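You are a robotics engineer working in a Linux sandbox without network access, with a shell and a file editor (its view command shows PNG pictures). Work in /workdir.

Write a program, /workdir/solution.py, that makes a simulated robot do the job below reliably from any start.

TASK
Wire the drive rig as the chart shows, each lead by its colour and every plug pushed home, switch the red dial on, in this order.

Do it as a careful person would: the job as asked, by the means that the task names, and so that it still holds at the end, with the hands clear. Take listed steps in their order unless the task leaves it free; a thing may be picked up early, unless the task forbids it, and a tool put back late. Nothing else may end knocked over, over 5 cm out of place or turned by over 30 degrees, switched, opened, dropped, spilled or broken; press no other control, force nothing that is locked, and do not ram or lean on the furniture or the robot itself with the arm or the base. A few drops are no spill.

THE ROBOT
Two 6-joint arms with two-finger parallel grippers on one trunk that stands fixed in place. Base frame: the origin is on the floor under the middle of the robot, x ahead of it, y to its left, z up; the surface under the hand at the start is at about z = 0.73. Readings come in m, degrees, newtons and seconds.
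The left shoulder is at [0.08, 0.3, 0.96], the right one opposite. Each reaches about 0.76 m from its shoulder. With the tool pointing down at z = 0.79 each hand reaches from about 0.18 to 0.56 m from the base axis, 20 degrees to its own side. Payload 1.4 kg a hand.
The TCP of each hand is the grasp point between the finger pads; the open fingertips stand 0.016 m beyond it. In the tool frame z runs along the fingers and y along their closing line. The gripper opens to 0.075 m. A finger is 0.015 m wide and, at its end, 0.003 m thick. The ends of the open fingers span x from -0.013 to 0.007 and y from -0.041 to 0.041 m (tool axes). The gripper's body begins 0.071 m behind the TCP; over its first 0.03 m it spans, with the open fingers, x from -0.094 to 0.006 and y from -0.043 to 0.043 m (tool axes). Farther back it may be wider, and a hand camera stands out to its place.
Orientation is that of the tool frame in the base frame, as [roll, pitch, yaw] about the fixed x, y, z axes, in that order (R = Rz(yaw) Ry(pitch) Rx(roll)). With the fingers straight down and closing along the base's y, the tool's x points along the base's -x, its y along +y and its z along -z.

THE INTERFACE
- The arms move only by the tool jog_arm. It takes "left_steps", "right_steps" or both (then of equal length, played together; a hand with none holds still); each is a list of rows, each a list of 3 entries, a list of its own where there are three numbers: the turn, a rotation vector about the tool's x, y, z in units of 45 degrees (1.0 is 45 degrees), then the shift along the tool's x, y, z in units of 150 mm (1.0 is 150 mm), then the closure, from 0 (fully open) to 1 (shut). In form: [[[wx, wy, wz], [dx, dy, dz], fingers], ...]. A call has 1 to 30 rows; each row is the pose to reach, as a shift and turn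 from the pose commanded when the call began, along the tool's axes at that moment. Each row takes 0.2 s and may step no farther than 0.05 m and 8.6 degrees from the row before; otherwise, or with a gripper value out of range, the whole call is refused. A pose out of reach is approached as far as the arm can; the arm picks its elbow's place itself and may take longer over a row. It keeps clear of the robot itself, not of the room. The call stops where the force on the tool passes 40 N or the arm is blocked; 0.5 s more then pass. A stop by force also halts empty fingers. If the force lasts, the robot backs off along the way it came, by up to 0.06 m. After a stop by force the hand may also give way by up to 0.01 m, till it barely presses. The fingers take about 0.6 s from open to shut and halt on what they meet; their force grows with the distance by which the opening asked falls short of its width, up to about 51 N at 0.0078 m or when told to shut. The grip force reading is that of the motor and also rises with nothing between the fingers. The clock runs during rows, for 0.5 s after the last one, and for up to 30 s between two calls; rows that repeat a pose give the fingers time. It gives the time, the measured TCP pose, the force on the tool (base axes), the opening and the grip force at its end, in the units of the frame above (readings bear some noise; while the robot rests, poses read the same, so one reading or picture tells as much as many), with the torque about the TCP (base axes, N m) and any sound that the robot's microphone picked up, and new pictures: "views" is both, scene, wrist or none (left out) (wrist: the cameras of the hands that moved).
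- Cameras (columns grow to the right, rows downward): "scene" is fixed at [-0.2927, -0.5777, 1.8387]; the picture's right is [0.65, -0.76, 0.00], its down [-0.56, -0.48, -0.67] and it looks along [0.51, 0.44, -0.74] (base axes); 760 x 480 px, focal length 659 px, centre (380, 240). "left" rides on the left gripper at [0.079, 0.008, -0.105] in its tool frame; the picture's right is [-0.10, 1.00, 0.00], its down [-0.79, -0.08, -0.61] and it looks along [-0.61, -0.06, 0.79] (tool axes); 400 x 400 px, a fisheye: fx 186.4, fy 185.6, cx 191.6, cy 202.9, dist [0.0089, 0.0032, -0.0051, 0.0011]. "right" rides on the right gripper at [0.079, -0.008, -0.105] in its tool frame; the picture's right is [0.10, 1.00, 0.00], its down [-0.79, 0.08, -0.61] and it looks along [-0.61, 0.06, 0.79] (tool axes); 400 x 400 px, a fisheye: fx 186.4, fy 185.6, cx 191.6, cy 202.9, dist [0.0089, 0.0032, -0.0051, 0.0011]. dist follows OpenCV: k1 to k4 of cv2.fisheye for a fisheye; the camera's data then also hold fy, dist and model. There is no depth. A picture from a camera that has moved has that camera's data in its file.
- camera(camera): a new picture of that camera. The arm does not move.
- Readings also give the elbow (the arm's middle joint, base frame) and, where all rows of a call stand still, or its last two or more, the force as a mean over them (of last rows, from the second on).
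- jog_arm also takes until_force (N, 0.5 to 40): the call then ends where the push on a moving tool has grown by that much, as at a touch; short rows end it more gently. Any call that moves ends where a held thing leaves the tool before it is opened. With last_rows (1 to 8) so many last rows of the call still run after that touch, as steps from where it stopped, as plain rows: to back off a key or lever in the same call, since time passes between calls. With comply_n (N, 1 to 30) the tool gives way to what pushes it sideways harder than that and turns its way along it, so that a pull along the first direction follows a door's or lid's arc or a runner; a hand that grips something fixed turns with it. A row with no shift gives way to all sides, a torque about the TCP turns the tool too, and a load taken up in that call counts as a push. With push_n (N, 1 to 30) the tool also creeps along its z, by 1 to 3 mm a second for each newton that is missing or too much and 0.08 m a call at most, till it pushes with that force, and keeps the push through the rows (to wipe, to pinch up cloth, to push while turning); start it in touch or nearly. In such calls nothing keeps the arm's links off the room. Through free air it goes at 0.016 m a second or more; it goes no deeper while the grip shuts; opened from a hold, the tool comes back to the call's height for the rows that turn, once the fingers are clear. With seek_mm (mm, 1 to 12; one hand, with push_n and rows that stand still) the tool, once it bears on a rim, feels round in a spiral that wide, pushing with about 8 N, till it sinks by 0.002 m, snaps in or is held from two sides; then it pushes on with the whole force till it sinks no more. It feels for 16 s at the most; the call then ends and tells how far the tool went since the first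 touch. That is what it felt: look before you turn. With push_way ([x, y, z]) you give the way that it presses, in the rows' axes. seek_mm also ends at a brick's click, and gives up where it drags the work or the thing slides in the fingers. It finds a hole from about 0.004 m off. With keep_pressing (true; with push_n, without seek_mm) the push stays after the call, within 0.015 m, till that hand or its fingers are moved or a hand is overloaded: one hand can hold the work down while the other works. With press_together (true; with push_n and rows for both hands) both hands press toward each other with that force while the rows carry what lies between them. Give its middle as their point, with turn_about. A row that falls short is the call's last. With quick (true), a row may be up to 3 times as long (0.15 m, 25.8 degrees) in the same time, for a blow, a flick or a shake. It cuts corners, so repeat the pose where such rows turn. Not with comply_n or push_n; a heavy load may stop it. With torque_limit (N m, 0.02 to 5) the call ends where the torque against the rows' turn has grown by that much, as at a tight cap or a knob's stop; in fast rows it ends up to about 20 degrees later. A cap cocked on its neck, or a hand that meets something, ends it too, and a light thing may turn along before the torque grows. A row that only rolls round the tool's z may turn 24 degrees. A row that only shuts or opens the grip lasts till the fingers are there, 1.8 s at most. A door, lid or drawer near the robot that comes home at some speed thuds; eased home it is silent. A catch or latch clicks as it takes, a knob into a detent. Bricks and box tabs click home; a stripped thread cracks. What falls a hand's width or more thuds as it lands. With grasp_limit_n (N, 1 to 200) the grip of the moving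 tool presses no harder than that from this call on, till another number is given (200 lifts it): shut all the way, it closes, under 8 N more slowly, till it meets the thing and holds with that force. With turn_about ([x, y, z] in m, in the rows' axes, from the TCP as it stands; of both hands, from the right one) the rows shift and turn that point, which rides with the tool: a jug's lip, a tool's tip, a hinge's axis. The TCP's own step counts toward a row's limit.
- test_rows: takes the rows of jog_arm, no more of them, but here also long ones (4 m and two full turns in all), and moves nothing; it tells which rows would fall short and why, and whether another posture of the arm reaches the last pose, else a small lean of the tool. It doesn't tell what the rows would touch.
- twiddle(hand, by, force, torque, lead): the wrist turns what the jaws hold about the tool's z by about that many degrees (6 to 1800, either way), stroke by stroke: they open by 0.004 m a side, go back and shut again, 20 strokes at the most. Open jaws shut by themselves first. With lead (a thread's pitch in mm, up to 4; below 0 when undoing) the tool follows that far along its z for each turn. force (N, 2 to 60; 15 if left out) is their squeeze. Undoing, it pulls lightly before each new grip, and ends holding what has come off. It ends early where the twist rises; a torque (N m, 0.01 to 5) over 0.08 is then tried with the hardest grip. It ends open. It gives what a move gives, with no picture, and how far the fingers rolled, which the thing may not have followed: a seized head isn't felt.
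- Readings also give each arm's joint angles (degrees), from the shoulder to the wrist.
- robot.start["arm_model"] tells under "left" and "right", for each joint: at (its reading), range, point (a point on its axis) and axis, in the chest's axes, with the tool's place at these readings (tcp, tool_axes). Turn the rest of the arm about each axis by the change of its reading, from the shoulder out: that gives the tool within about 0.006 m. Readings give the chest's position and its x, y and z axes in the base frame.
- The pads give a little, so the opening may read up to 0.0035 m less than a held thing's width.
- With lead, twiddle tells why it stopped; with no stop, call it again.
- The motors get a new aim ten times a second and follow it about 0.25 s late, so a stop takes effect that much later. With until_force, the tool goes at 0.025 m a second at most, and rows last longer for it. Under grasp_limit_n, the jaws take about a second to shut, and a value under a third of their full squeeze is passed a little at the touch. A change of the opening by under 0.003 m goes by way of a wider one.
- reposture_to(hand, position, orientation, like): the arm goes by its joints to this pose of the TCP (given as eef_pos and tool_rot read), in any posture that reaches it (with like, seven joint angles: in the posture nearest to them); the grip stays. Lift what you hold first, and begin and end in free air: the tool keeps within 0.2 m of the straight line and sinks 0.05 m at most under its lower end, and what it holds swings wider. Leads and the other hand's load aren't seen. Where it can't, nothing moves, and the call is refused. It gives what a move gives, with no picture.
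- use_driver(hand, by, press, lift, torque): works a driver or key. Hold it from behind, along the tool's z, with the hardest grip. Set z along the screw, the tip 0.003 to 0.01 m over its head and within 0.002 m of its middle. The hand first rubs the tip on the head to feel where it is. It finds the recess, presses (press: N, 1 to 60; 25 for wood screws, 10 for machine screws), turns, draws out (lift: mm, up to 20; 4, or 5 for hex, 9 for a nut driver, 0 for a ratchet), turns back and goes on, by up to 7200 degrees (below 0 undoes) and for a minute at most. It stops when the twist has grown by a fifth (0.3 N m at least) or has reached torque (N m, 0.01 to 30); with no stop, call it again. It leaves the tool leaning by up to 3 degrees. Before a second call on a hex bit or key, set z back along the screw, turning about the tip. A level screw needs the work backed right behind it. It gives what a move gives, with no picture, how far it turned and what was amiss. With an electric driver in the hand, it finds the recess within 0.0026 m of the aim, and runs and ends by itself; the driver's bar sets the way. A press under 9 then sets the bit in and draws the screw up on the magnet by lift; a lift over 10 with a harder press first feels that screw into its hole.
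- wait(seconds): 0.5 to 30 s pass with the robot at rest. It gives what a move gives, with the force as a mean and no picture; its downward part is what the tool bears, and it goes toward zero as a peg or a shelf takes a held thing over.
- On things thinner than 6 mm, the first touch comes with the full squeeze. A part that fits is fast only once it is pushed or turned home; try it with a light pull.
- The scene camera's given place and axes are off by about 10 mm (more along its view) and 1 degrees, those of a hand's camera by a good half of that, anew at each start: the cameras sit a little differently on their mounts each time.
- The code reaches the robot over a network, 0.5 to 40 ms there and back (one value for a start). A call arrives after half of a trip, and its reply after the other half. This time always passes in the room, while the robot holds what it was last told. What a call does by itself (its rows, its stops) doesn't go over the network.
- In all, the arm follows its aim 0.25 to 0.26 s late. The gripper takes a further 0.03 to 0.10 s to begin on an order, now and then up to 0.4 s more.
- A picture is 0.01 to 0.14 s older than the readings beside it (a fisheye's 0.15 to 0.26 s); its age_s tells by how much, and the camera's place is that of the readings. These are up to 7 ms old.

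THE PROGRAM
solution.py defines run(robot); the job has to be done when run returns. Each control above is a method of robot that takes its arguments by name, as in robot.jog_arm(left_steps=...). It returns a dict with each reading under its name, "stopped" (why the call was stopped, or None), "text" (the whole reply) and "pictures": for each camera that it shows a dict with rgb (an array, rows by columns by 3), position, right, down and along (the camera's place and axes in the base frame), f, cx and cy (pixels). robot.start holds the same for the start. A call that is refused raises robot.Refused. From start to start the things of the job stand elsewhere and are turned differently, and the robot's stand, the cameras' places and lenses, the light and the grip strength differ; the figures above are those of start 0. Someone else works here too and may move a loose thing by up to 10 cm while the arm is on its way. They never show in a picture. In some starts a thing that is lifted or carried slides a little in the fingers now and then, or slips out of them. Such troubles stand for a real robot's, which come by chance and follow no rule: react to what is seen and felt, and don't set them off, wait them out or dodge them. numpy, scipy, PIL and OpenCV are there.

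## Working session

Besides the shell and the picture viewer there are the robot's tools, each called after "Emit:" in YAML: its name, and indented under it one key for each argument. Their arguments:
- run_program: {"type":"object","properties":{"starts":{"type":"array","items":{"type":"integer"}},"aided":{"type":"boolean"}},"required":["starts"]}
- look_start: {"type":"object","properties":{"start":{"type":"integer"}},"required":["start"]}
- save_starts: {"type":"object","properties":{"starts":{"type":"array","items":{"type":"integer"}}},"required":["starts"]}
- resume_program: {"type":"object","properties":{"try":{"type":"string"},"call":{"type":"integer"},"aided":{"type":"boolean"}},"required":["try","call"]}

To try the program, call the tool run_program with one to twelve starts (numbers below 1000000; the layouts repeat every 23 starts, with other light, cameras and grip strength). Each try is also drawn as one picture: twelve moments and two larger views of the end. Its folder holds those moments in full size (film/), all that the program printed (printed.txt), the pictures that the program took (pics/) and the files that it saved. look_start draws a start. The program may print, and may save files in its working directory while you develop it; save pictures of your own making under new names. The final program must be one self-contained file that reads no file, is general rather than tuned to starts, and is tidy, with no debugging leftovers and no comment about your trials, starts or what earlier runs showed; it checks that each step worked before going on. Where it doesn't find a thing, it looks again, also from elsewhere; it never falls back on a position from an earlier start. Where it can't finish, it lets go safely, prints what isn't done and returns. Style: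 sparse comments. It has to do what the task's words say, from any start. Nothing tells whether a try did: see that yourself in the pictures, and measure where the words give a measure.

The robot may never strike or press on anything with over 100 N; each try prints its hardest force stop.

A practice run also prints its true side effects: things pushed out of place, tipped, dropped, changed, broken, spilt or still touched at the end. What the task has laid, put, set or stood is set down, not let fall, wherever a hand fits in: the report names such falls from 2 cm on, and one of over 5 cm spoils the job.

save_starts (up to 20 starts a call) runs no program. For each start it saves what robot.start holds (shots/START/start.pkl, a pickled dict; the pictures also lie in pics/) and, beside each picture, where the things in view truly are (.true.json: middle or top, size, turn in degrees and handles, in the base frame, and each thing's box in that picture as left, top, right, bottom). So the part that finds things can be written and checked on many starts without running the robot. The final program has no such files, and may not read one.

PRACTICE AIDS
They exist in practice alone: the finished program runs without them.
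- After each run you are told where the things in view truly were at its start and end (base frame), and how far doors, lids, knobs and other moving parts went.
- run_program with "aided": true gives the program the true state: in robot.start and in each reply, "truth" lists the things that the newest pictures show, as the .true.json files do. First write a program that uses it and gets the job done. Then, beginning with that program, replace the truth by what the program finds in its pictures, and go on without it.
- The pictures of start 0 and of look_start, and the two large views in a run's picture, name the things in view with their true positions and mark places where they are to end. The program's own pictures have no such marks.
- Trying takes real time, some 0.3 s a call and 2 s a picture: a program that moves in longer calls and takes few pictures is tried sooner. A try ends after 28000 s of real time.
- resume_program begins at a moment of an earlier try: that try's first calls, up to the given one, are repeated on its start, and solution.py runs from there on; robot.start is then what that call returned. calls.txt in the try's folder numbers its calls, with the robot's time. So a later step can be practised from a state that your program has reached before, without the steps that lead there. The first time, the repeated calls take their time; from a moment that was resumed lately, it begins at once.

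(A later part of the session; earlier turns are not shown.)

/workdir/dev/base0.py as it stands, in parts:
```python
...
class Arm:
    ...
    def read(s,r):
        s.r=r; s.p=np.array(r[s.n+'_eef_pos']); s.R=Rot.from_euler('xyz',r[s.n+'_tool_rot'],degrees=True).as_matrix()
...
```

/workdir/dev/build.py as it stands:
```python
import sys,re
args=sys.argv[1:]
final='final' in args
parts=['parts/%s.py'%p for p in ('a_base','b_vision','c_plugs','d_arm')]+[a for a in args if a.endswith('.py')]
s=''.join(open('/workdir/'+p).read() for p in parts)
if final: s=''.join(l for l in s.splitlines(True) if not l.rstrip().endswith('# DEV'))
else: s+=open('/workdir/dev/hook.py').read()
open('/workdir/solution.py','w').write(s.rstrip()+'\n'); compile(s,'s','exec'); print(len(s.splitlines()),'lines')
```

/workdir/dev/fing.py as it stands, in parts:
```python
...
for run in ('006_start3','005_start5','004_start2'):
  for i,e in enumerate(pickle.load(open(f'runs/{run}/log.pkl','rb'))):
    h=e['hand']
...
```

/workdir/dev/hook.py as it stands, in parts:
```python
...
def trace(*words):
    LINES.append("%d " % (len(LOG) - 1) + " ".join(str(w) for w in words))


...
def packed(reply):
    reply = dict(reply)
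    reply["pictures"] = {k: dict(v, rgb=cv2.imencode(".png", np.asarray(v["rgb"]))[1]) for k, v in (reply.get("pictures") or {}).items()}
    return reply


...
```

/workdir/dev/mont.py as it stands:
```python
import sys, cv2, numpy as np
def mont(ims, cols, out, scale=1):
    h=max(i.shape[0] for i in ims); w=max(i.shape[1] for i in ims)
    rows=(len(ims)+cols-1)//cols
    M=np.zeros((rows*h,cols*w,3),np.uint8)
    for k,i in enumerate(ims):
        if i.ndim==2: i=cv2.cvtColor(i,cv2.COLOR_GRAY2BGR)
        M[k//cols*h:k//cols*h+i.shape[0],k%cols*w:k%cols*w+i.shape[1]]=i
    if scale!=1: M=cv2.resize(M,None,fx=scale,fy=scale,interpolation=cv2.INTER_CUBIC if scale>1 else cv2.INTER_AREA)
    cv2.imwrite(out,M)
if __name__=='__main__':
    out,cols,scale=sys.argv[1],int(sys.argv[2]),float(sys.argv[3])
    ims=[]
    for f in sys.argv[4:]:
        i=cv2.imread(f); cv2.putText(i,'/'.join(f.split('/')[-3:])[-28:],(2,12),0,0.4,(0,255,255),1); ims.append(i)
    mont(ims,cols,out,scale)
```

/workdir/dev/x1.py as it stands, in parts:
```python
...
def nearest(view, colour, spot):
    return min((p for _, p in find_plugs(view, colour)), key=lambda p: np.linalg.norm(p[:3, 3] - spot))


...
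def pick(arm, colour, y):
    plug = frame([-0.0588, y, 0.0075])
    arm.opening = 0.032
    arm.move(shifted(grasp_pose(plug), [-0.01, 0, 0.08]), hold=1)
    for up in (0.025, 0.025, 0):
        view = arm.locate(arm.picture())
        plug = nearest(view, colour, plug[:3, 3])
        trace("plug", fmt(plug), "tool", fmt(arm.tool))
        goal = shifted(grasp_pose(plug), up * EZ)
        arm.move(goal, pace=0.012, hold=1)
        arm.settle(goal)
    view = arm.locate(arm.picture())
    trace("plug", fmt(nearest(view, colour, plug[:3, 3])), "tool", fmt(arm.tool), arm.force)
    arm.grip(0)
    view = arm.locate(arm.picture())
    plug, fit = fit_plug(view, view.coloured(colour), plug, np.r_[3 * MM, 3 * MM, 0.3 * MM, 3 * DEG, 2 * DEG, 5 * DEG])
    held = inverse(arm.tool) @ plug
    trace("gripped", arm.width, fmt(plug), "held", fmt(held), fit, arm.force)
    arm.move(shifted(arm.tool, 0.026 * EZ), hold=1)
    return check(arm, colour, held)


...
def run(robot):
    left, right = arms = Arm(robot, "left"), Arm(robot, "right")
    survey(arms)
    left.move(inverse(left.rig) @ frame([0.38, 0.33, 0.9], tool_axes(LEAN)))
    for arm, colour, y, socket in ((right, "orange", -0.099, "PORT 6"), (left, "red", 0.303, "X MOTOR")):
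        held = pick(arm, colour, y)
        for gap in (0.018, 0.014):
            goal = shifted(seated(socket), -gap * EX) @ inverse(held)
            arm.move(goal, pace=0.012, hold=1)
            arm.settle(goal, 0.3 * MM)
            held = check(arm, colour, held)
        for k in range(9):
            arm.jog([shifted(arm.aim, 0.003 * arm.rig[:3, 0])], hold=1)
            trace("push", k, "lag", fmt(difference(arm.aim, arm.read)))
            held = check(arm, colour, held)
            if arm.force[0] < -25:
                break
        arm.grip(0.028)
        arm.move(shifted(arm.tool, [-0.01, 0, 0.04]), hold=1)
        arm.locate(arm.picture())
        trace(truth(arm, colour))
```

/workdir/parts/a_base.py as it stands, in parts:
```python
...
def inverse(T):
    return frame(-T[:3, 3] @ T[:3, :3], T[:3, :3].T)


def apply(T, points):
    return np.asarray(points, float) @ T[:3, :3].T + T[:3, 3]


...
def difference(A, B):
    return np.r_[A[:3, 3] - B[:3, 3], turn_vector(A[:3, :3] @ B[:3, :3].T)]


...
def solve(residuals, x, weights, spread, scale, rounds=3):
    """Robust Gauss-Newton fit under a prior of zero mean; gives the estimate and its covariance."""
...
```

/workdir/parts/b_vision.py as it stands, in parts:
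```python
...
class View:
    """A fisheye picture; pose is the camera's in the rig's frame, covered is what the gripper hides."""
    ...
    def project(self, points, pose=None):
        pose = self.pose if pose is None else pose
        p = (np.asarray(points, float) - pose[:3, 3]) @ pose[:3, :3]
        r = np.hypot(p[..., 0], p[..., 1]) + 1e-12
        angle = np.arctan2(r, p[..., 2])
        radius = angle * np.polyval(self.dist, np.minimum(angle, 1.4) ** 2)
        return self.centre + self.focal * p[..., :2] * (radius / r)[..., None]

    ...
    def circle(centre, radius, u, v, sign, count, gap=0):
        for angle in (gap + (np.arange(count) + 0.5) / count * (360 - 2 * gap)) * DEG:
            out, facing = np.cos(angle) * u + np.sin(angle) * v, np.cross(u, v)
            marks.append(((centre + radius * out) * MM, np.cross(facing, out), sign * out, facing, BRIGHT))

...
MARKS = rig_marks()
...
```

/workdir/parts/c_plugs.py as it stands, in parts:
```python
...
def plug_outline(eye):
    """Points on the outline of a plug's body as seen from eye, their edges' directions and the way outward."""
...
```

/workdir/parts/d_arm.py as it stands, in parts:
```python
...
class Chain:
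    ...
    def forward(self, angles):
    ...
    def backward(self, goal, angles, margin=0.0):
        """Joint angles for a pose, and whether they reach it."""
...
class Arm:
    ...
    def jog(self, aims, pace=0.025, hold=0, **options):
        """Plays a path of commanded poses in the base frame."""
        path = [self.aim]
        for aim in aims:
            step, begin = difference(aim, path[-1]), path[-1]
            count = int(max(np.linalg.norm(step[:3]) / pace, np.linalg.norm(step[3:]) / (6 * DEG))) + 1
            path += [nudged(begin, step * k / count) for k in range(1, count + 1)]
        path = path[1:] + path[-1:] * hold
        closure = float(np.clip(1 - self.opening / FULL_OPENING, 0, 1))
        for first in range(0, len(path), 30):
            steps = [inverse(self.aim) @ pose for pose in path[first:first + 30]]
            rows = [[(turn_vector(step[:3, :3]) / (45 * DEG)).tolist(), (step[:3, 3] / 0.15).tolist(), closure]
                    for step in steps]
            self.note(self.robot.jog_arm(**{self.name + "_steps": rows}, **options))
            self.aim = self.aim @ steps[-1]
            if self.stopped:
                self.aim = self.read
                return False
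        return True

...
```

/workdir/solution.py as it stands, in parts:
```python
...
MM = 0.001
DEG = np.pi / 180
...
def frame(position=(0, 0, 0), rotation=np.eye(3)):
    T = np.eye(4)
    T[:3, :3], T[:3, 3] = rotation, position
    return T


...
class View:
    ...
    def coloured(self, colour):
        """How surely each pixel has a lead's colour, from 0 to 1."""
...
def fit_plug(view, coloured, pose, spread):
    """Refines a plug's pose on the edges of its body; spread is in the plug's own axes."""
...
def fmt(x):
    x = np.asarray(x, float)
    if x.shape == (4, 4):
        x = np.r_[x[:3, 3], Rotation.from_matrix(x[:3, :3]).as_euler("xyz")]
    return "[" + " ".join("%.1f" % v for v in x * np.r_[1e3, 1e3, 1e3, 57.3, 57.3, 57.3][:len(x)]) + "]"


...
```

```bash
cd /workdir && cat runs/007_start0/trace.txt; cat > dev/lib.py <<'EOF'
import sys,pickle,glob
sys.path.insert(0,'/workdir/dev')
exec(''.join(open(f'/workdir/parts/{p}.py').read() for p in('a_base','b_vision','c_plugs','d_arm')))
run=None
exec(open('/workdir/dev/hook.py').read())
from mont import mont
def folder(n): 
    n=str(n); return glob.glob('/workdir/runs/%s*'%(n if '_' in n else '%03d_'%int(n)))[0]
def load(n): return pickle.load(open(folder(n)+'/log.pkl','rb'))
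def unpack(r):
    r=dict(r); r['pictures']={k:dict(v,rgb=cv2.imdecode(v['rgb'],1)) for k,v in r['pictures'].items()}; return r
def pic(L,i,cam=None):
    p=unpack(L[i][2])['pictures']; return p[cam] if cam else list(p.values())[0]
def draw(view,scale,crop=None,plugs=(),marks=False,points=(),label=''):
    im=cv2.resize(view.rgb[:,:,::-1].copy(),None,fx=scale,fy=scale,interpolation=cv2.INTER_CUBIC)
    def dots(P,c,r=1):
        for u in view.project(P):
            if np.abs(u).max()<2000: cv2.circle(im,tuple(((u+.5)*scale*16-8).round().astype(int).tolist()),int(r*16),c,-1,cv2.LINE_AA,4)
    if view.pose is not None:
        for p in plugs:
            pts=list(plug_outline((inverse(p)@view.pose)[:3,3]))[0]; dots(apply(p,pts),(255,0,255),.8); dots(apply(p,[[.0232,0,0]]),(255,255,0),1.3)
        if marks: dots(MARKS.points,(0,255,0),.6)
        if len(points): dots(np.array(points),(0,255,255))
    im=im[::-1,::-1]
    if crop: im=im[int(crop[1]*scale):int(crop[3]*scale),int(crop[0]*scale):int(crop[2]*scale)]
    im=np.ascontiguousarray(im); cv2.putText(im,label,(2,16),0,0.55,(0,255,255),1); return im
EOF
cat > dev/see.py <<'EOF'
# see.py run cols scale crop idx... ; idx: n, a-b; flags m (marks) r (raw)
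from lib import *
L,N=load(sys.argv[1]); cols,scale,crop=int(sys.argv[2]),float(sys.argv[3]),eval(sys.argv[4]); idx=[]
for a in sys.argv[5:]:
    if '-' in a: x,y=a.split('-'); idx+=[i for i in range(int(x),min(int(y)+1,len(L))) if L[i][2]['pictures']]
    elif a.isdigit(): idx.append(int(a))
ims=[]
for i in idx:
    while not L[i][2]['pictures']: i-=1
    v=View(pic(L,i)); plugs=[];pts=[]
    for n in N:
        if n['call']==i and 'pose' in n and 'r' not in sys.argv: v.pose=n['pose']; plugs+=list(n.get('plugs',[])); pts+=list(n.get('points',[]))
    ims.append(draw(v,scale,crop,plugs,'m' in sys.argv,pts,str(i)))
mont(ims,cols,'/workdir/v/a.png'); print(len(ims))
EOF
python dev/see.py 7 3 1.2 None 10-40
```

```text
4 mount [-4.1 1.2 7.6 -0.5 -0.4 0.4]
10 mount [1.1 -0.7 -1.5 -0.4 0.0 0.2]
12 rig [483.0 5.4 738.0 0.0 0.0 0.6]
12   locate left [15.0 6.8 6.8 0.2 -3.1 -3.5] sd [0.5 0.4 0.5 0.1 0.2 0.1] q 0.95
12   locate right [11.9 5.5 -2.2 -1.8 2.2 -1.9] sd [0.6 0.5 0.5 0.1 0.2 0.1] q 0.92
15   locate right [0.6 -0.3 0.4 0.0 0.1 -0.0] sd [0.4 0.3 0.4 0.1 0.3 0.1] q 0.88
15 plug [-58.5 -98.9 7.5 -0.3 -0.1 -0.4] tool [-76.2 -100.6 101.5 179.5 26.8 179.7]
16   settle [1.3 -1.3 -1.1 -0.1 -0.1 -0.2]
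17   settle [0.3 0.3 -0.1 -0.1 -0.1 -0.1]
18   locate right [-0.2 2.2 0.1 -0.2 0.5 0.2] sd [0.2 0.2 0.5 0.0 0.4 0.1] q 0.90
18 plug [-58.0 -99.0 7.6 -1.2 -0.7 -2.2] tool [-68.0 -96.8 44.5 -180.0 26.4 179.9]
19   settle [0.8 -1.5 -0.2 -0.1 -0.2 -0.4]
20   settle [0.3 -0.6 -0.4 0.1 -0.0 -0.3]
21   settle [0.6 0.6 1.3 -0.1 -0.0 0.3]
22   settle [0.7 0.4 0.9 -0.1 -0.1 0.3]
23   settle [-0.8 0.3 0.1 0.0 0.2 0.1]
25   locate right [0.1 -0.4 0.1 0.0 0.3 0.0] sd [0.2 0.2 0.5 0.0 0.4 0.1] q 0.91
25 plug [-58.1 -98.9 7.7 1.1 -0.5 -0.4] tool [-66.9 -99.5 43.8 -179.9 26.8 177.7]
26   settle [-1.1 -1.1 -2.1 -0.2 0.3 0.1]
27   settle [0.4 -0.1 -0.9 -0.1 0.3 0.1]
28   settle [1.1 0.2 0.9 0.1 -0.0 -0.2]
29   settle [-0.6 -0.1 -0.3 0.0 0.1 -0.1]
30   settle [-0.5 -0.3 -0.4 0.0 0.1 -0.2]
32   locate right [0.1 0.3 0.1 -0.1 -0.0 0.0] sd [0.2 0.3 0.6 0.0 0.4 0.1] q 0.90
32 Traceback (most recent call last):
  File "solution.py", line 811, in run
    job(Proxy(robot))
    ~~~^^^^^^^^^^^^^^
  File "solution.py", line 744, in run
    held = pick(arm, colour, y)
  File "solution.py", line 721, in pick
    trace("plug", fmt(nearest(view, colour, plug[:3, 3])), "tool", fmt(arm.tool), arm.force)
                      ~~~~~~~^^^^^^^^^^^^^^^^^^^^^^^^^^^
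  File "solution.py", line 701, in nearest
    return min((p for _, p in find_plugs(view, colour)), key=lambda p: np.linalg.norm(p[:3, 3] - spot))
ValueError: min() iterable argument is empty

6
```

View /workdir/v/a.png

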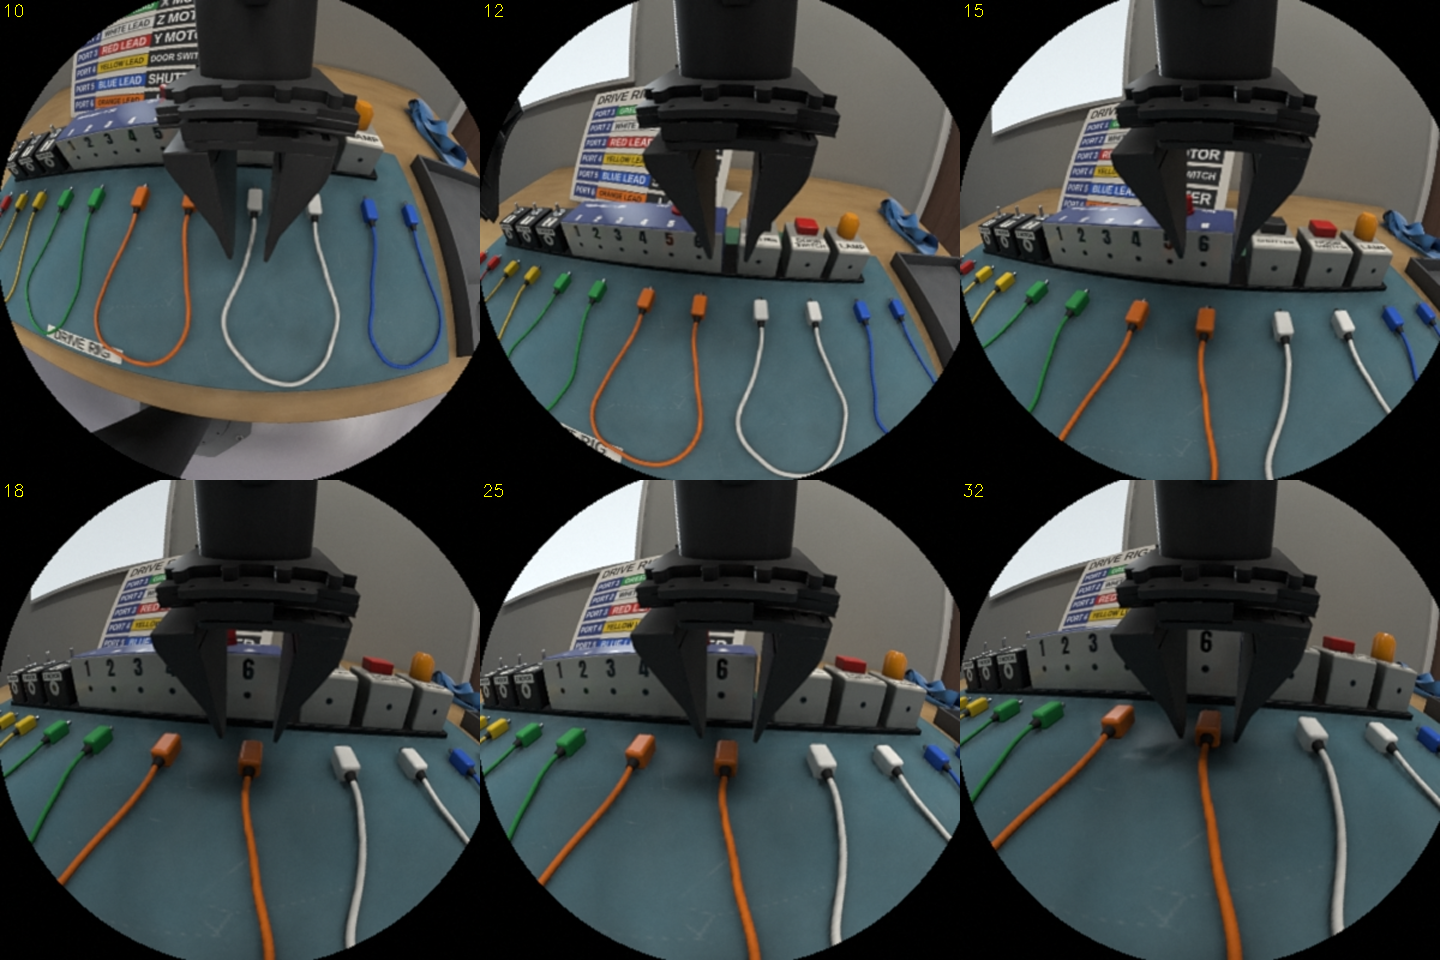

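```bash
cd /workdir && cat > dev/replay.py <<'EOF'
# replays a run's replies through the present code; stops at the first call that differs in kind or at 'upto'
from lib import *
class Stop(BaseException): pass
class Fake:
    class Refused(Exception): pass
    def __init__(s,L,upto): s.L=L; s.i=0; s.upto=upto; s.start=unpack(L[0][2])
    def __getattr__(s,name):
        def call(**kw):
            s.i+=1
            if s.i>min(s.upto,len(s.L)-1) or s.L[s.i][0]!=name: raise Stop(s.i)
            return unpack(s.L[s.i][2])
        return call
def replay(n,upto=10**9,patch=None):
    G={}; exec(compile(open('/workdir/solution.py').read(),'/workdir/solution.py','exec'),G)
    G['VIEWS']={}; prep=G['Arm'].prepare
    def prepare(self,view): 
        G['VIEWS'][len(G['LOG'])-1]=view; view.arm=self; return prep(self,view)
    G['Arm'].prepare=prepare; G['packed']=lambda r:{k:v for k,v in r.items() if k!='pictures'}
    if patch: patch(G)
    try: G['job'](G['Proxy'](Fake(load(n)[0],upto)))
    except Stop as e: print('stopped at',e)
    except Exception: print(traceback.format_exc()[-700:])
    return G
EOF
cat > /tmp/a.py <<'EOF'
import sys; sys.path.insert(0,'/workdir/dev')
from replay import *
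G=replay(7); v=G['VIEWS'][32]
p=frame([-.0581,-.099,.0075]); c=v.coloured('orange')
p2,f=fit_plug(v,c,p,np.r_[4 * MM, 4 * MM, 0.4 * MM, 3 * DEG, 2 * DEG, 15 * DEG]); print(fmt(p2),f)
crop=(170,165,250,245)
a=draw(v,6,crop,[p]); b=draw(v,6,crop,[p2]); v.rgb=(np.dstack([c]*3)*255).astype(np.uint8)
mont([a,b,draw(v,6,crop)],3,'/workdir/v/a.png')
EOF
python /tmp/a.py
```

```text
Traceback (most recent call last):
  File "/workdir/dev/replay.py", line 20, in replay
    try: G['job'](G['Proxy'](Fake(load(n)[0],upto)))
         ~~~~~~~~^^^^^^^^^^^^^^^^^^^^^^^^^^^^^^^^^^^
  File "/workdir/solution.py", line 744, in run
    held = pick(arm, colour, y)
  File "/workdir/solution.py", line 721, in pick
    trace("plug", fmt(nearest(view, colour, plug[:3, 3])), "tool", fmt(arm.tool), arm.force)
                      ~~~~~~~^^^^^^^^^^^^^^^^^^^^^^^^^^^
  File "/workdir/solution.py", line 701, in nearest
    return min((p for _, p in find_plugs(view, colour)), key=lambda p: np.linalg.norm(p[:3, 3] - spot))
ValueError: min() iterable argument is empty

[-57.9 -98.8 7.7 -3.4 -0.2 -0.3] 0.692572275797526
```

View /workdir/v/a.png

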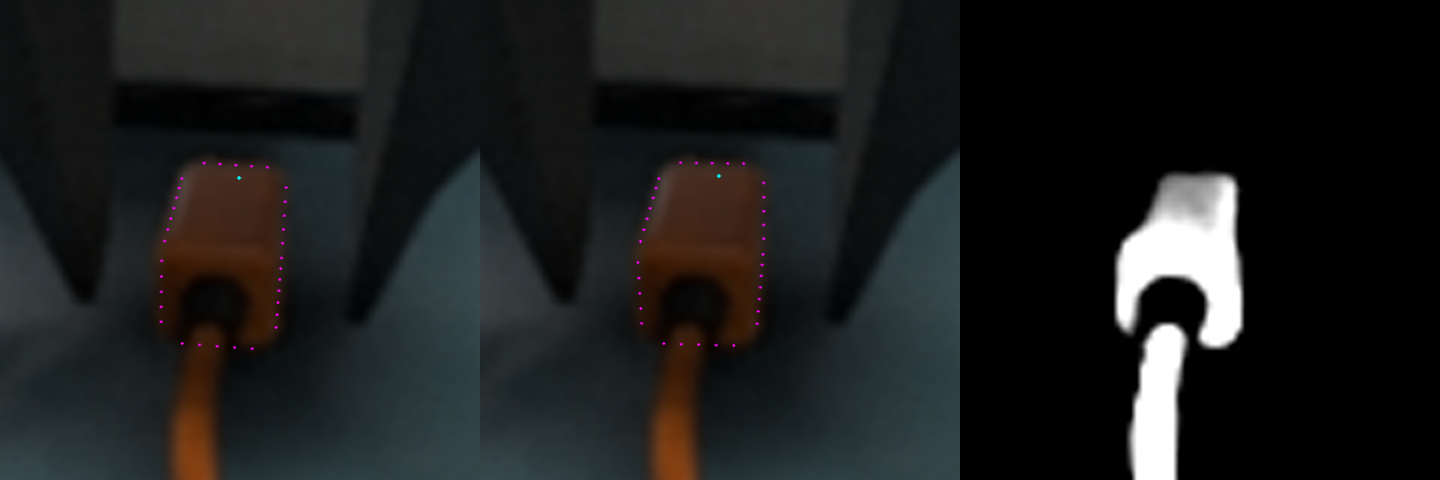

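```bash
cd /workdir && python - <<'EOF'
p='dev/x1.py'; s=open(p).read()
s=s.replace('''trace("plug", fmt(nearest(view, colour, plug[:3, 3])), "tool", fmt(arm.tool), arm.force)''','''trace("tool", fmt(arm.tool), arm.force)''')
s=s.replace("(0.025, 0.025, 0)","(0.025, 0)")
open(p,'w').write(s)
EOF
python dev/build.py dev/x1.py
```

```text
817 lines
```

Emit:
run_program:
  starts: [0]
  aided: true

```text
start 0: the program ran to its end; ended at 47 s after 60 calls; force stops 0; side effects: orange lead b is still touched; picture: runs/008_start0/film.png
truly, at the start (base frame, m): green lead middle [0.303, 0.057, 0.741]; green plug middle [0.41, 0.092, 0.745], turned 91.0 degrees; green plug middle [0.412, 0.028, 0.745], turned 91.0 degrees; red lead middle [0.296, 0.325, 0.741]; red plug middle [0.404, 0.36, 0.745], turned 91.0 degrees; red plug middle [0.405, 0.296, 0.745], turned 91.0 degrees; white lead middle [0.31, -0.21, 0.741]; white plug middle [0.417, -0.176, 0.745], turned 91.0 degrees; white plug middle [0.419, -0.24, 0.745], turned 91.0 degrees; blue lead middle [0.313, -0.345, 0.741]; blue plug middle [0.42, -0.31, 0.745], turned 91.0 degrees; blue plug middle [0.422, -0.374, 0.745], turned 91.0 degrees; yellow lead middle [0.3, 0.191, 0.741]; yellow plug middle [0.407, 0.226, 0.745], turned 91.0 degrees; yellow plug middle [0.409, 0.162, 0.745], turned 91.0 degrees; orange lead middle [0.306, -0.076, 0.741]
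truly, at the end (base frame, m): green lead middle [0.303, 0.057, 0.741]; green plug middle [0.41, 0.092, 0.745], turned 91.0 degrees; green plug middle [0.412, 0.028, 0.745], turned 91.0 degrees; red lead middle [0.296, 0.325, 0.741]; red plug middle [0.404, 0.36, 0.745], turned 91.0 degrees; red plug middle [0.405, 0.296, 0.745], turned 91.0 degrees; white lead middle [0.31, -0.21, 0.741]; white plug middle [0.417, -0.176, 0.745], turned 91.0 degrees; white plug middle [0.419, -0.24, 0.745], turned 91.0 degrees; blue lead middle [0.313, -0.345, 0.741]; blue plug middle [0.42, -0.31, 0.745], turned 91.0 degrees; blue plug middle [0.422, -0.374, 0.745], turned 91.0 degrees; yellow lead middle [0.3, 0.191, 0.741]; yellow plug middle [0.407, 0.226, 0.745], turned 91.0 degrees; yellow plug middle [0.409, 0.162, 0.745], turned 91.0 degrees; orange lead middle [0.327, -0.077, 0.749]
Traceback (most recent call last):
  File "solution.py", line 811, in run
    job(Proxy(robot))
    ~~~^^^^^^^^^^^^^^
  File "solution.py", line 751, in run
    arm.jog([shifted(arm.aim, 0.003 * arm.rig[:3, 0])], hold=1)
    ~~~~~~~^^^^^^^^^^^^^^^^^^^^^^^^^^^^^^^^^^^^^^^^^^^^^^^^^^^^
  File "solution.py", line 609, in jog
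    self.note(self.robot.jog_arm(**{self.name + "_steps": rows}, **options))
              ~~~~~~~~~~~~~~~~~~^^^^^^^^^^^^^^^^^^^^^^^^^^^^^^^^^^^^^^^^^^^
  File "solution.py", line 796, in call
    reply = getattr(self.robot, name)(**kw)
Refused: row 1 steps farther than a row can; nothing moved

calls 60 real 54 cpu 3
```

```bash
cd /workdir && grep -v "settle\|locate" runs/008_start0/trace.txt
```

```text
4 mount [-4.1 1.2 7.5 -0.5 -0.4 0.4]
10 mount [1.1 -0.7 -1.5 -0.4 0.0 0.2]
12 rig [483.9 4.5 738.0 0.0 0.0 0.6]
15 plug [-58.3 -98.9 7.5 0.2 -0.2 -0.4] tool [-76.2 -100.3 101.4 179.6 27.0 179.7]
20 plug [-58.5 -98.8 7.6 -1.6 -0.4 -1.6] tool [-66.6 -97.2 45.1 -180.0 26.7 179.9]
27 tool [-66.0 -98.3 19.8 -180.0 27.0 178.3] [ 1.1  1.2 -1.5]
29 gripped 0.0141 [-57.8 -98.6 7.6 -2.5 0.0 -0.9] held [-1.7 0.1 14.5 177.9 -26.9 179.2] 0.7504342651367187 [0.3 0.3 0.6]
31 check 0.0141 plug [-60.1 -99.8 28.9 -2.8 0.4 -1.3] held [-1.4 0.3 14.7 177.7 -26.7 179.6] 0.70 F [ 0.1 -1.1 -4.4] []
38 check 0.0141 plug [-29.1 -90.6 33.6 -0.2 -0.1 0.2] held [-1.5 -0.2 14.5 177.6 -26.8 179.3] 0.56 F [ 0.6 -0.5 -0.1] []
45 check 0.0141 plug [-28.1 -90.2 32.6 -0.1 -1.5 -0.0] held [-1.6 -0.2 14.4 177.6 -25.2 179.3] 0.52 F [-1.5 -0.5  0.2] []
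46 push 0 lag [1.7 -0.9 -0.5 -0.1 0.2 -0.1]
47 check 0.0141 plug [-25.9 -88.9 32.9 -0.2 0.1 -0.1] held [-1.4 -0.1 14.5 177.4 -27.1 179.4] 0.48 F [-1.1 -0.3 -0.2] []
48 push 1 lag [1.4 -0.0 -0.2 0.1 0.2 -0.0]
49 check 0.0141 plug [-22.7 -89.9 32.8 -0.5 0.7 -0.3] held [-1.4 -0.1 14.3 177.2 -27.7 179.5] 0.37 F [-1.8 -0.6  0.8] []
50 push 2 lag [4.0 0.3 -0.7 0.1 0.0 -0.0]
51 check 0.0141 plug [-22.6 -90.0 33.4 -0.7 -0.0 -0.2] held [-1.3 -0.0 14.2 177.0 -26.7 179.4] 0.40 F [-2.2 -0.4  0.3] []
52 push 3 lag [6.3 -0.1 -0.7 0.2 -0.6 -0.3]
53 check 0.0141 plug [-22.0 -90.1 33.7 -1.1 0.9 -0.2] held [-1.2 -0.0 14.1 176.6 -27.1 179.7] 0.40 F [-7.  -4.2  4. ] []
54 push 4 lag [9.1 0.8 -0.8 0.4 -1.1 -0.4]
55 check 0.0141 plug [-21.5 -90.2 33.9 -1.5 1.4 -0.2] held [-1.1 -0.1 13.9 176.3 -27.0 179.9] 0.45 F [-4.6 -1.   0.9] []
56 push 5 lag [14.4 1.1 -0.7 0.6 -1.7 -0.6]
57 check 0.0141 plug [-21.0 -90.3 34.3 -1.8 2.3 -0.3] held [-0.9 -0.1 13.8 176.0 -27.2 -179.9] 0.39 F [-4.8 -0.6  2.9] []
58 push 6 lag [41.3 5.2 0.4 1.0 -3.4 -1.0]
59 check 0.0141 plug [-20.6 -90.3 35.0 -2.3 3.9 0.2] held [-0.8 0.0 13.7 175.8 -27.0 -179.9] 0.46 F [-6.6 -1.4  5.3] []
59 Traceback (most recent call last):
  File "solution.py", line 811, in run
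    job(Proxy(robot))
    ~~~^^^^^^^^^^^^^^
  File "solution.py", line 751, in run
    arm.jog([shifted(arm.aim, 0.003 * arm.rig[:3, 0])], hold=1)
    ~~~~~~~^^^^^^^^^^^^^^^^^^^^^^^^^^^^^^^^^^^^^^^^^^^^^^^^^^^^
  File "solution.py", line 609, in jog
    self.note(self.robot.jog_arm(**{self.name + "_steps": rows}, **options))
              ~~~~~~~~~~~~~~~~~~^^^^^^^^^^^^^^^^^^^^^^^^^^^^^^^^^^^^^^^^^^^
  File "solution.py", line 796, in call
    reply = getattr(self.robot, name)(**kw)
    return self._answer()
           ~~~~~~~~~~~~^^
Refused: row 1 steps farther than a row can; nothing moved
```

```bash
cd /workdir && python - <<'EOF'
p='parts/d_arm.py'; s=open(p).read()
s=s.replace('''            steps = [inverse(self.aim) @ pose for pose in path[first:first + 30]]
''','''            part = path[first:first + 30]
''').replace("for step in steps]","for step in inverse(self.aim) @ part]").replace("self.aim = self.aim @ steps[-1]","self.aim = part[-1]")
open(p,'w').write(s)
p='dev/x1.py'; s=open(p).read()
s=s.replace('(right, "orange", -0.099, "PORT 6")','(right, "white", -0.169, "SHUTTER")').replace("range(9)","range(11)")
open(p,'w').write(s)
EOF
python dev/build.py dev/x1.py
```

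```text
817 lines
```

Emit:
run_program:
  starts: [0]
  aided: true

```text
start 0: the program ran to its end; ended at 58 s after 75 calls; force stops 0; side effects: none; picture: runs/009_start0/film.png
truly, at the start (base frame, m): green lead middle [0.303, 0.057, 0.741]; green plug middle [0.41, 0.092, 0.745], turned 91.0 degrees; green plug middle [0.412, 0.028, 0.745], turned 91.0 degrees; red lead middle [0.296, 0.325, 0.741]; red plug middle [0.404, 0.36, 0.745], turned 91.0 degrees; red plug middle [0.405, 0.296, 0.745], turned 91.0 degrees; white lead middle [0.31, -0.21, 0.741]; white plug middle [0.417, -0.176, 0.745], turned 91.0 degrees; white plug middle [0.419, -0.24, 0.745], turned 91.0 degrees; blue lead middle [0.313, -0.345, 0.741]; blue plug middle [0.42, -0.31, 0.745], turned 91.0 degrees; blue plug middle [0.422, -0.374, 0.745], turned 91.0 degrees; yellow lead middle [0.3, 0.191, 0.741]; yellow plug middle [0.407, 0.226, 0.745], turned 91.0 degrees; yellow plug middle [0.409, 0.162, 0.745], turned 91.0 degrees; orange lead middle [0.306, -0.076, 0.741]
truly, at the end (base frame, m): green lead middle [0.303, 0.057, 0.741]; green plug middle [0.411, 0.092, 0.745], turned 91.0 degrees; green plug middle [0.412, 0.028, 0.745], turned 91.0 degrees; red lead middle [0.296, 0.325, 0.741]; red plug middle [0.404, 0.36, 0.745], turned 91.0 degrees; red plug middle [0.405, 0.296, 0.745], turned 91.0 degrees; white lead middle [0.331, -0.201, 0.742]; white plug middle [0.455, -0.17, 0.764], turned 90.0 degrees; white plug middle [0.419, -0.24, 0.745], turned 93.0 degrees; blue lead middle [0.313, -0.345, 0.741]; blue plug middle [0.42, -0.31, 0.745], turned 91.0 degrees; blue plug middle [0.422, -0.374, 0.745], turned 91.0 degrees; yellow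 lead middle [0.3, 0.191, 0.741]; yellow plug middle [0.407, 0.226, 0.745], turned 91.0 degrees; yellow plug middle [0.409, 0.162, 0.745], turned 91.0 degrees; orange lead middle [0.306, -0.076, 0.741]
Traceback (most recent call last):
  File "solution.py", line 811, in run
    job(Proxy(robot))
    ~~~^^^^^^^^^^^^^^
  File "solution.py", line 744, in run
    held = pick(arm, colour, y)
  File "solution.py", line 715, in pick
    plug = nearest(view, colour, plug[:3, 3])
  File "solution.py", line 701, in nearest
    return min((p for _, p in find_plugs(view, colour)), key=lambda p: np.linalg.norm(p[:3, 3] - spot))
ValueError: min() iterable argument is empty

calls 76 real 64 cpu 3
```

```bash
cd /workdir && grep -v "settle\|locate" runs/009_start0/trace.txt
```

```text
4 mount [-4.1 1.2 7.5 -0.5 -0.4 0.4]
10 mount [1.1 -0.8 -1.5 -0.5 0.0 0.2]
12 rig [483.9 4.5 738.0 0.0 0.0 0.6]
15 plug [-58.3 -168.9 7.5 -1.5 -0.1 -0.8] tool [-76.6 -166.5 100.1 -180.0 26.2 -179.9]
22 plug [-58.1 -168.9 7.6 -2.7 -0.5 -1.6] tool [-67.2 -169.9 44.0 -179.7 26.7 179.5]
27 tool [-66.7 -168.8 18.8 -180.0 26.9 178.1] [-1.7 -0.7  1.2]
29 gripped 0.0143 [-57.0 -169.1 7.6 0.2 0.3 -1.0] held [-2.9 -0.0 14.7 -179.4 -27.1 179.1] 0.7457471776891638 [-1.1 -0.4  2.4]
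31 check 0.0143 plug [-58.6 -169.7 30.0 0.2 1.6 -0.6] held [-3.0 -0.1 14.8 -178.9 -27.7 178.5] 0.75 F [ 0.4  0.2 -1. ] [('[-70.6 -180.8 30.0]', 89.0, 89), ('[-67.2 -243.9 7.0]', 91.0, 90)]
38 check 0.0143 plug [-31.3 -163.5 32.6 0.1 -1.4 0.5] held [-2.8 -0.1 15.0 -178.5 -26.2 178.1] 0.83 F [-0.1  0.4 -0.2] [('[-42.6 -174.1 33.0]', 89.0, 91), ('[-67.2 -243.9 7.0]', 92.0, 90)]
42 check 0.0143 plug [-26.9 -165.3 33.3 0.2 1.2 0.4] held [-2.9 -0.1 15.0 -178.2 -26.8 177.7] 0.78 F [-1.5 -0.3  0.3] [('[-38.6 -175.1 34.0]', 89.0, 89), ('[-67.2 -243.9 7.0]', 92.0, 90)]
43 push 0 lag [1.1 -0.5 -1.4 -0.0 0.2 -0.1]
44 check 0.0143 plug [-24.8 -165.2 34.0 -0.1 1.7 -0.3] held [-3.0 0.1 15.1 -178.8 -27.3 178.3] 0.67 F [-1.1 -0.8  0.2] [('[-36.6 -175.2 34.0]', 89.0, 89), ('[-67.2 -243.9 7.0]', 92.0, 90)]
45 push 1 lag [1.7 -0.6 -0.5 -0.0 0.1 -0.0]
46 check 0.0143 plug [-22.5 -165.3 33.2 0.1 1.7 0.2] held [-3.0 -0.0 15.2 -178.4 -27.0 177.7] 0.79 F [-0.6  0.2  0.6] [('[-34.6 -175.2 34.0]', 89.0, 89), ('[-67.2 -243.9 7.0]', 92.0, 90)]
47 push 2 lag [3.0 -1.6 -1.1 -0.2 -0.2 -0.1]
48 check 0.0141 plug [-20.8 -163.9 33.5 0.1 0.8 -0.2] held [-3.0 0.1 15.4 -178.9 -25.8 178.4] 0.75 F [-2.1 -0.3  0.9] [('[-32.6 -174.2 34.0]', 89.0, 88), ('[-67.2 -243.9 7.0]', 92.0, 90)]
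49 push 3 lag [5.4 -1.4 -1.2 -0.1 -0.5 -0.2]
50 check 0.0141 plug [-20.2 -164.0 33.6 0.1 0.4 0.2] held [-3.0 0.0 15.5 -178.6 -25.0 177.9] 0.82 F [-3.   0.1  0.6] [('[-32.6 -174.2 34.0]', 89.0, 88), ('[-67.2 -243.9 7.0]', 92.0, 90)]
51 push 4 lag [7.4 -1.1 -1.3 -0.1 -1.0 -0.4]
52 check 0.0141 plug [-19.6 -164.0 33.6 -0.0 0.5 0.1] held [-3.0 0.2 15.6 -178.9 -24.5 178.3] 0.72 F [-4.9  0.2  2.2] [('[-31.6 -174.2 35.0]', 89.0, 88), ('[-67.2 -243.9 7.0]', 92.0, 90)]
53 push 5 lag [10.0 -1.0 -1.4 -0.0 -1.4 -0.4]
54 check 0.0141 plug [-19.3 -164.1 33.7 0.0 0.8 0.6] held [-3.0 0.0 15.7 -178.6 -24.5 177.8] 0.82 F [-5.1  0.5  3.1] [('[-31.6 -174.2 35.0]', 89.0, 87), ('[-67.2 -243.9 7.0]', 93.0, 90)]
55 push 6 lag [12.1 -0.8 -1.4 0.1 -2.0 -0.6]
56 check 0.0141 plug [-18.7 -163.9 33.8 -0.2 1.2 0.7] held [-3.0 0.3 15.7 -178.8 -24.3 177.9] 0.53 F [-5.8 -0.4  4.7] [('[-30.6 -174.2 35.0]', 89.0, 87), ('[-67.2 -243.9 7.0]', 93.0, 90)]
57 push 7 lag [14.7 -0.7 -1.5 0.3 -2.5 -0.6]
58 check 0.0141 plug [-18.5 -163.9 34.1 -0.5 1.8 0.8] held [-2.9 0.4 15.6 -179.0 -24.3 177.8] 0.50 F [-6.3  0.1  4.8] [('[-30.6 -174.2 35.0]', 90.0, 86), ('[-67.2 -243.9 7.0]', 93.0, 90)]
59 push 8 lag [17.2 -0.4 -1.9 0.4 -3.1 -0.8]
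60 check 0.0141 plug [-18.3 -164.0 34.3 -0.8 2.5 1.2] held [-2.9 0.3 15.6 -179.1 -24.3 177.5] 0.43 F [-6.  -0.7  5.2] [('[-30.6 -174.2 35.0]', 90.0, 86), ('[-67.2 -243.9 7.0]', 93.0, 90)]
61 push 9 lag [19.9 -0.3 -2.0 0.4 -3.6 -0.9]
62 check 0.0141 plug [-18.3 -164.1 34.5 -1.1 3.0 1.4] held [-2.9 0.3 15.6 -179.4 -24.4 177.4] 0.45 F [-5.8 -1.   5.3] [('[-30.6 -174.2 36.0]', 90.0, 85), ('[-67.2 -243.9 7.0]', 93.0, 90)]
63 push 10 lag [22.6 -0.1 -2.0 0.5 -4.1 -0.9]
64 check 0.0141 plug [-18.2 -164.1 34.7 -1.3 3.6 1.5] held [-2.9 0.3 15.6 -179.5 -24.5 177.4] 0.38 F [-8.1 -0.8  6.2] [('[-30.6 -174.2 36.0]', 90.0, 84), ('[-67.2 -243.9 7.0]', 93.0, 90)]
67 [('[-30.6 -174.2 26.0]', 90.0, 110), ('[-67.2 -243.9 7.0]', 93.0, 90)]
69 plug [-58.7 302.9 7.5 -0.5 -0.5 -1.5] tool [-82.0 306.0 102.5 179.8 27.6 179.4]
75 Traceback (most recent call last):
  File "solution.py", line 811, in run
    job(Proxy(robot))
    ~~~^^^^^^^^^^^^^^
  File "solution.py", line 744, in run
    held = pick(arm, colour, y)
  File "solution.py", line 715, in pick
    plug = nearest(view, colour, plug[:3, 3])
  File "solution.py", line 701, in nearest
    return min((p for _, p in find_plugs(view, colour)), key=lambda p: np.linalg.norm(p[:3, 3] - spot))
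ValueError: min() iterable argument is empty
```

```bash
cd /workdir && cat > /tmp/a.py <<'EOF'
import sys; sys.path.insert(0,'/workdir/dev')
from replay import *
np.set_printoptions(precision=2)
def patch(G):
    jog=G['Arm'].jog
    def j(s,*a,**k):
        r=jog(s,*a,**k); i=len(G['LOG'])-1; R=G['LOG'][-1][2]
        if 40<i<65:
            qa=s.chain.backward(s.aim,s.angles)[0]; qr=s.chain.backward(s.read,s.angles)[0]; J=s.chain.forward(s.angles)[1]
            dq=np.linalg.solve(s.chain.forward((qa+qr)/2)[1],difference(s.aim,s.read))
            W=np.r_[R[s.name+'_force'],R[s.name+'_moment']]
            print(i,np.degrees(dq),'tau',-J.T@W,'K',-J.T@W/dq,W,R.get(s.name+'_mean force'))
        return r
    G['Arm'].jog=j
G=replay(9,66,patch)
EOF
python /tmp/a.py; python dev/see.py 9 4 3 "(140,130,270,260)" 38 42 48 64 67 75 r
```

```text
41 [-0.1  0.1 -0.1  0.2  0.   0.1] tau [-0.1 -0.1 -0.5 -0.3  0.   0. ] K [  45.4  -50.5  296.5 -106.2   74.2    9.8] [-1.5 -0.3  0.3  0.  -0.1  0. ] None
43 [-0.1  0.4 -0.4  0.1 -0.   0. ] tau [ 0.2 -0.1 -0.4 -0.2 -0.1  0. ] K [ -75.4  -13.6   70.8 -198.2  135.1   31.3] [-1.1 -0.8  0.2  0.  -0.1 -0. ] None
45 [-0.2  0.3 -0.4  0.1 -0.1 -0.1] tau [-0.1  0.2 -0.  -0.1  0.  -0. ] K [ 39.9  26.9   4.3 -26.2 -15.9  12. ] [-0.6  0.2  0.6 -0.  -0.  -0. ] None
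47 [-0.3  0.5 -0.4 -0.3  0.2 -0.2] tau [-0.2  0.1 -0.5 -0.4  0.1 -0. ] K [34.1  6.8 82.2 66.9 25.4  4.9] [-2.1 -0.3  0.9  0.1 -0.1 -0. ] None
49 [-0.4  0.7 -0.6 -0.6  0.2 -0.3] tau [-0.4 -0.2 -0.9 -0.5  0.2 -0. ] K [ 69.9 -12.8  78.8  49.6  51.4   4.7] [-3.   0.1  0.6  0.  -0.1 -0. ] None
51 [-0.3  0.8 -0.6 -1.2  0.4 -0.1] tau [-0.7  0.2 -1.2 -0.8  0.2 -0.1] K [127.2  10.7 103.4  40.2  32.1  22.8] [-4.9  0.2  2.2  0.  -0.1 -0. ] None
53 [-0.4  1.1 -0.9 -1.6  0.5 -0.2] tau [-0.8  0.5 -1.  -0.8  0.3 -0.1] K [119.7  25.9  65.8  28.3  34.1  17.9] [-5.1  0.5  3.1  0.  -0.1 -0. ] None
55 [-0.4  1.1 -0.7 -2.4  0.6 -0.1] tau [-0.6  1.  -0.9 -0.9  0.1 -0. ] K [78.8 51.2 72.8 21.3 13.2 10.1] [-5.8 -0.4  4.7  0.  -0.1 -0. ] None
57 [-0.5  1.3 -0.8 -3.   0.6 -0.2] tau [-0.8  1.  -1.  -1.   0.3 -0. ] K [91.4 44.6 75.2 18.3 26.3 10.8] [-6.3  0.1  4.8  0.  -0.1 -0. ] None
59 [-0.5  1.4 -0.7 -3.8  0.7 -0.1] tau [-0.5  1.2 -0.9 -0.9  0.1 -0. ] K [50.9 47.2 68.6 13.9  7.   2.2] [-6.  -0.7  5.2 -0.  -0.2 -0. ] None
61 [-0.6  1.6 -0.9 -4.3  0.9 -0.1] tau [-0.3  1.2 -0.8 -0.9  0.1 -0. ] K [32.9 43.3 52.8 12.2  3.9  6.2] [-5.8 -1.   5.3  0.  -0.1 -0.1] None
63 [-0.6  1.8 -1.  -4.8  1.  -0.2] tau [-0.7  1.2 -1.4 -1.4  0.2 -0. ] K [62.5 39.6 79.8 16.2 10.2  2.9] [-8.1 -0.8  6.2 -0.  -0.2 -0.1] None
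stopped at 67
6
```

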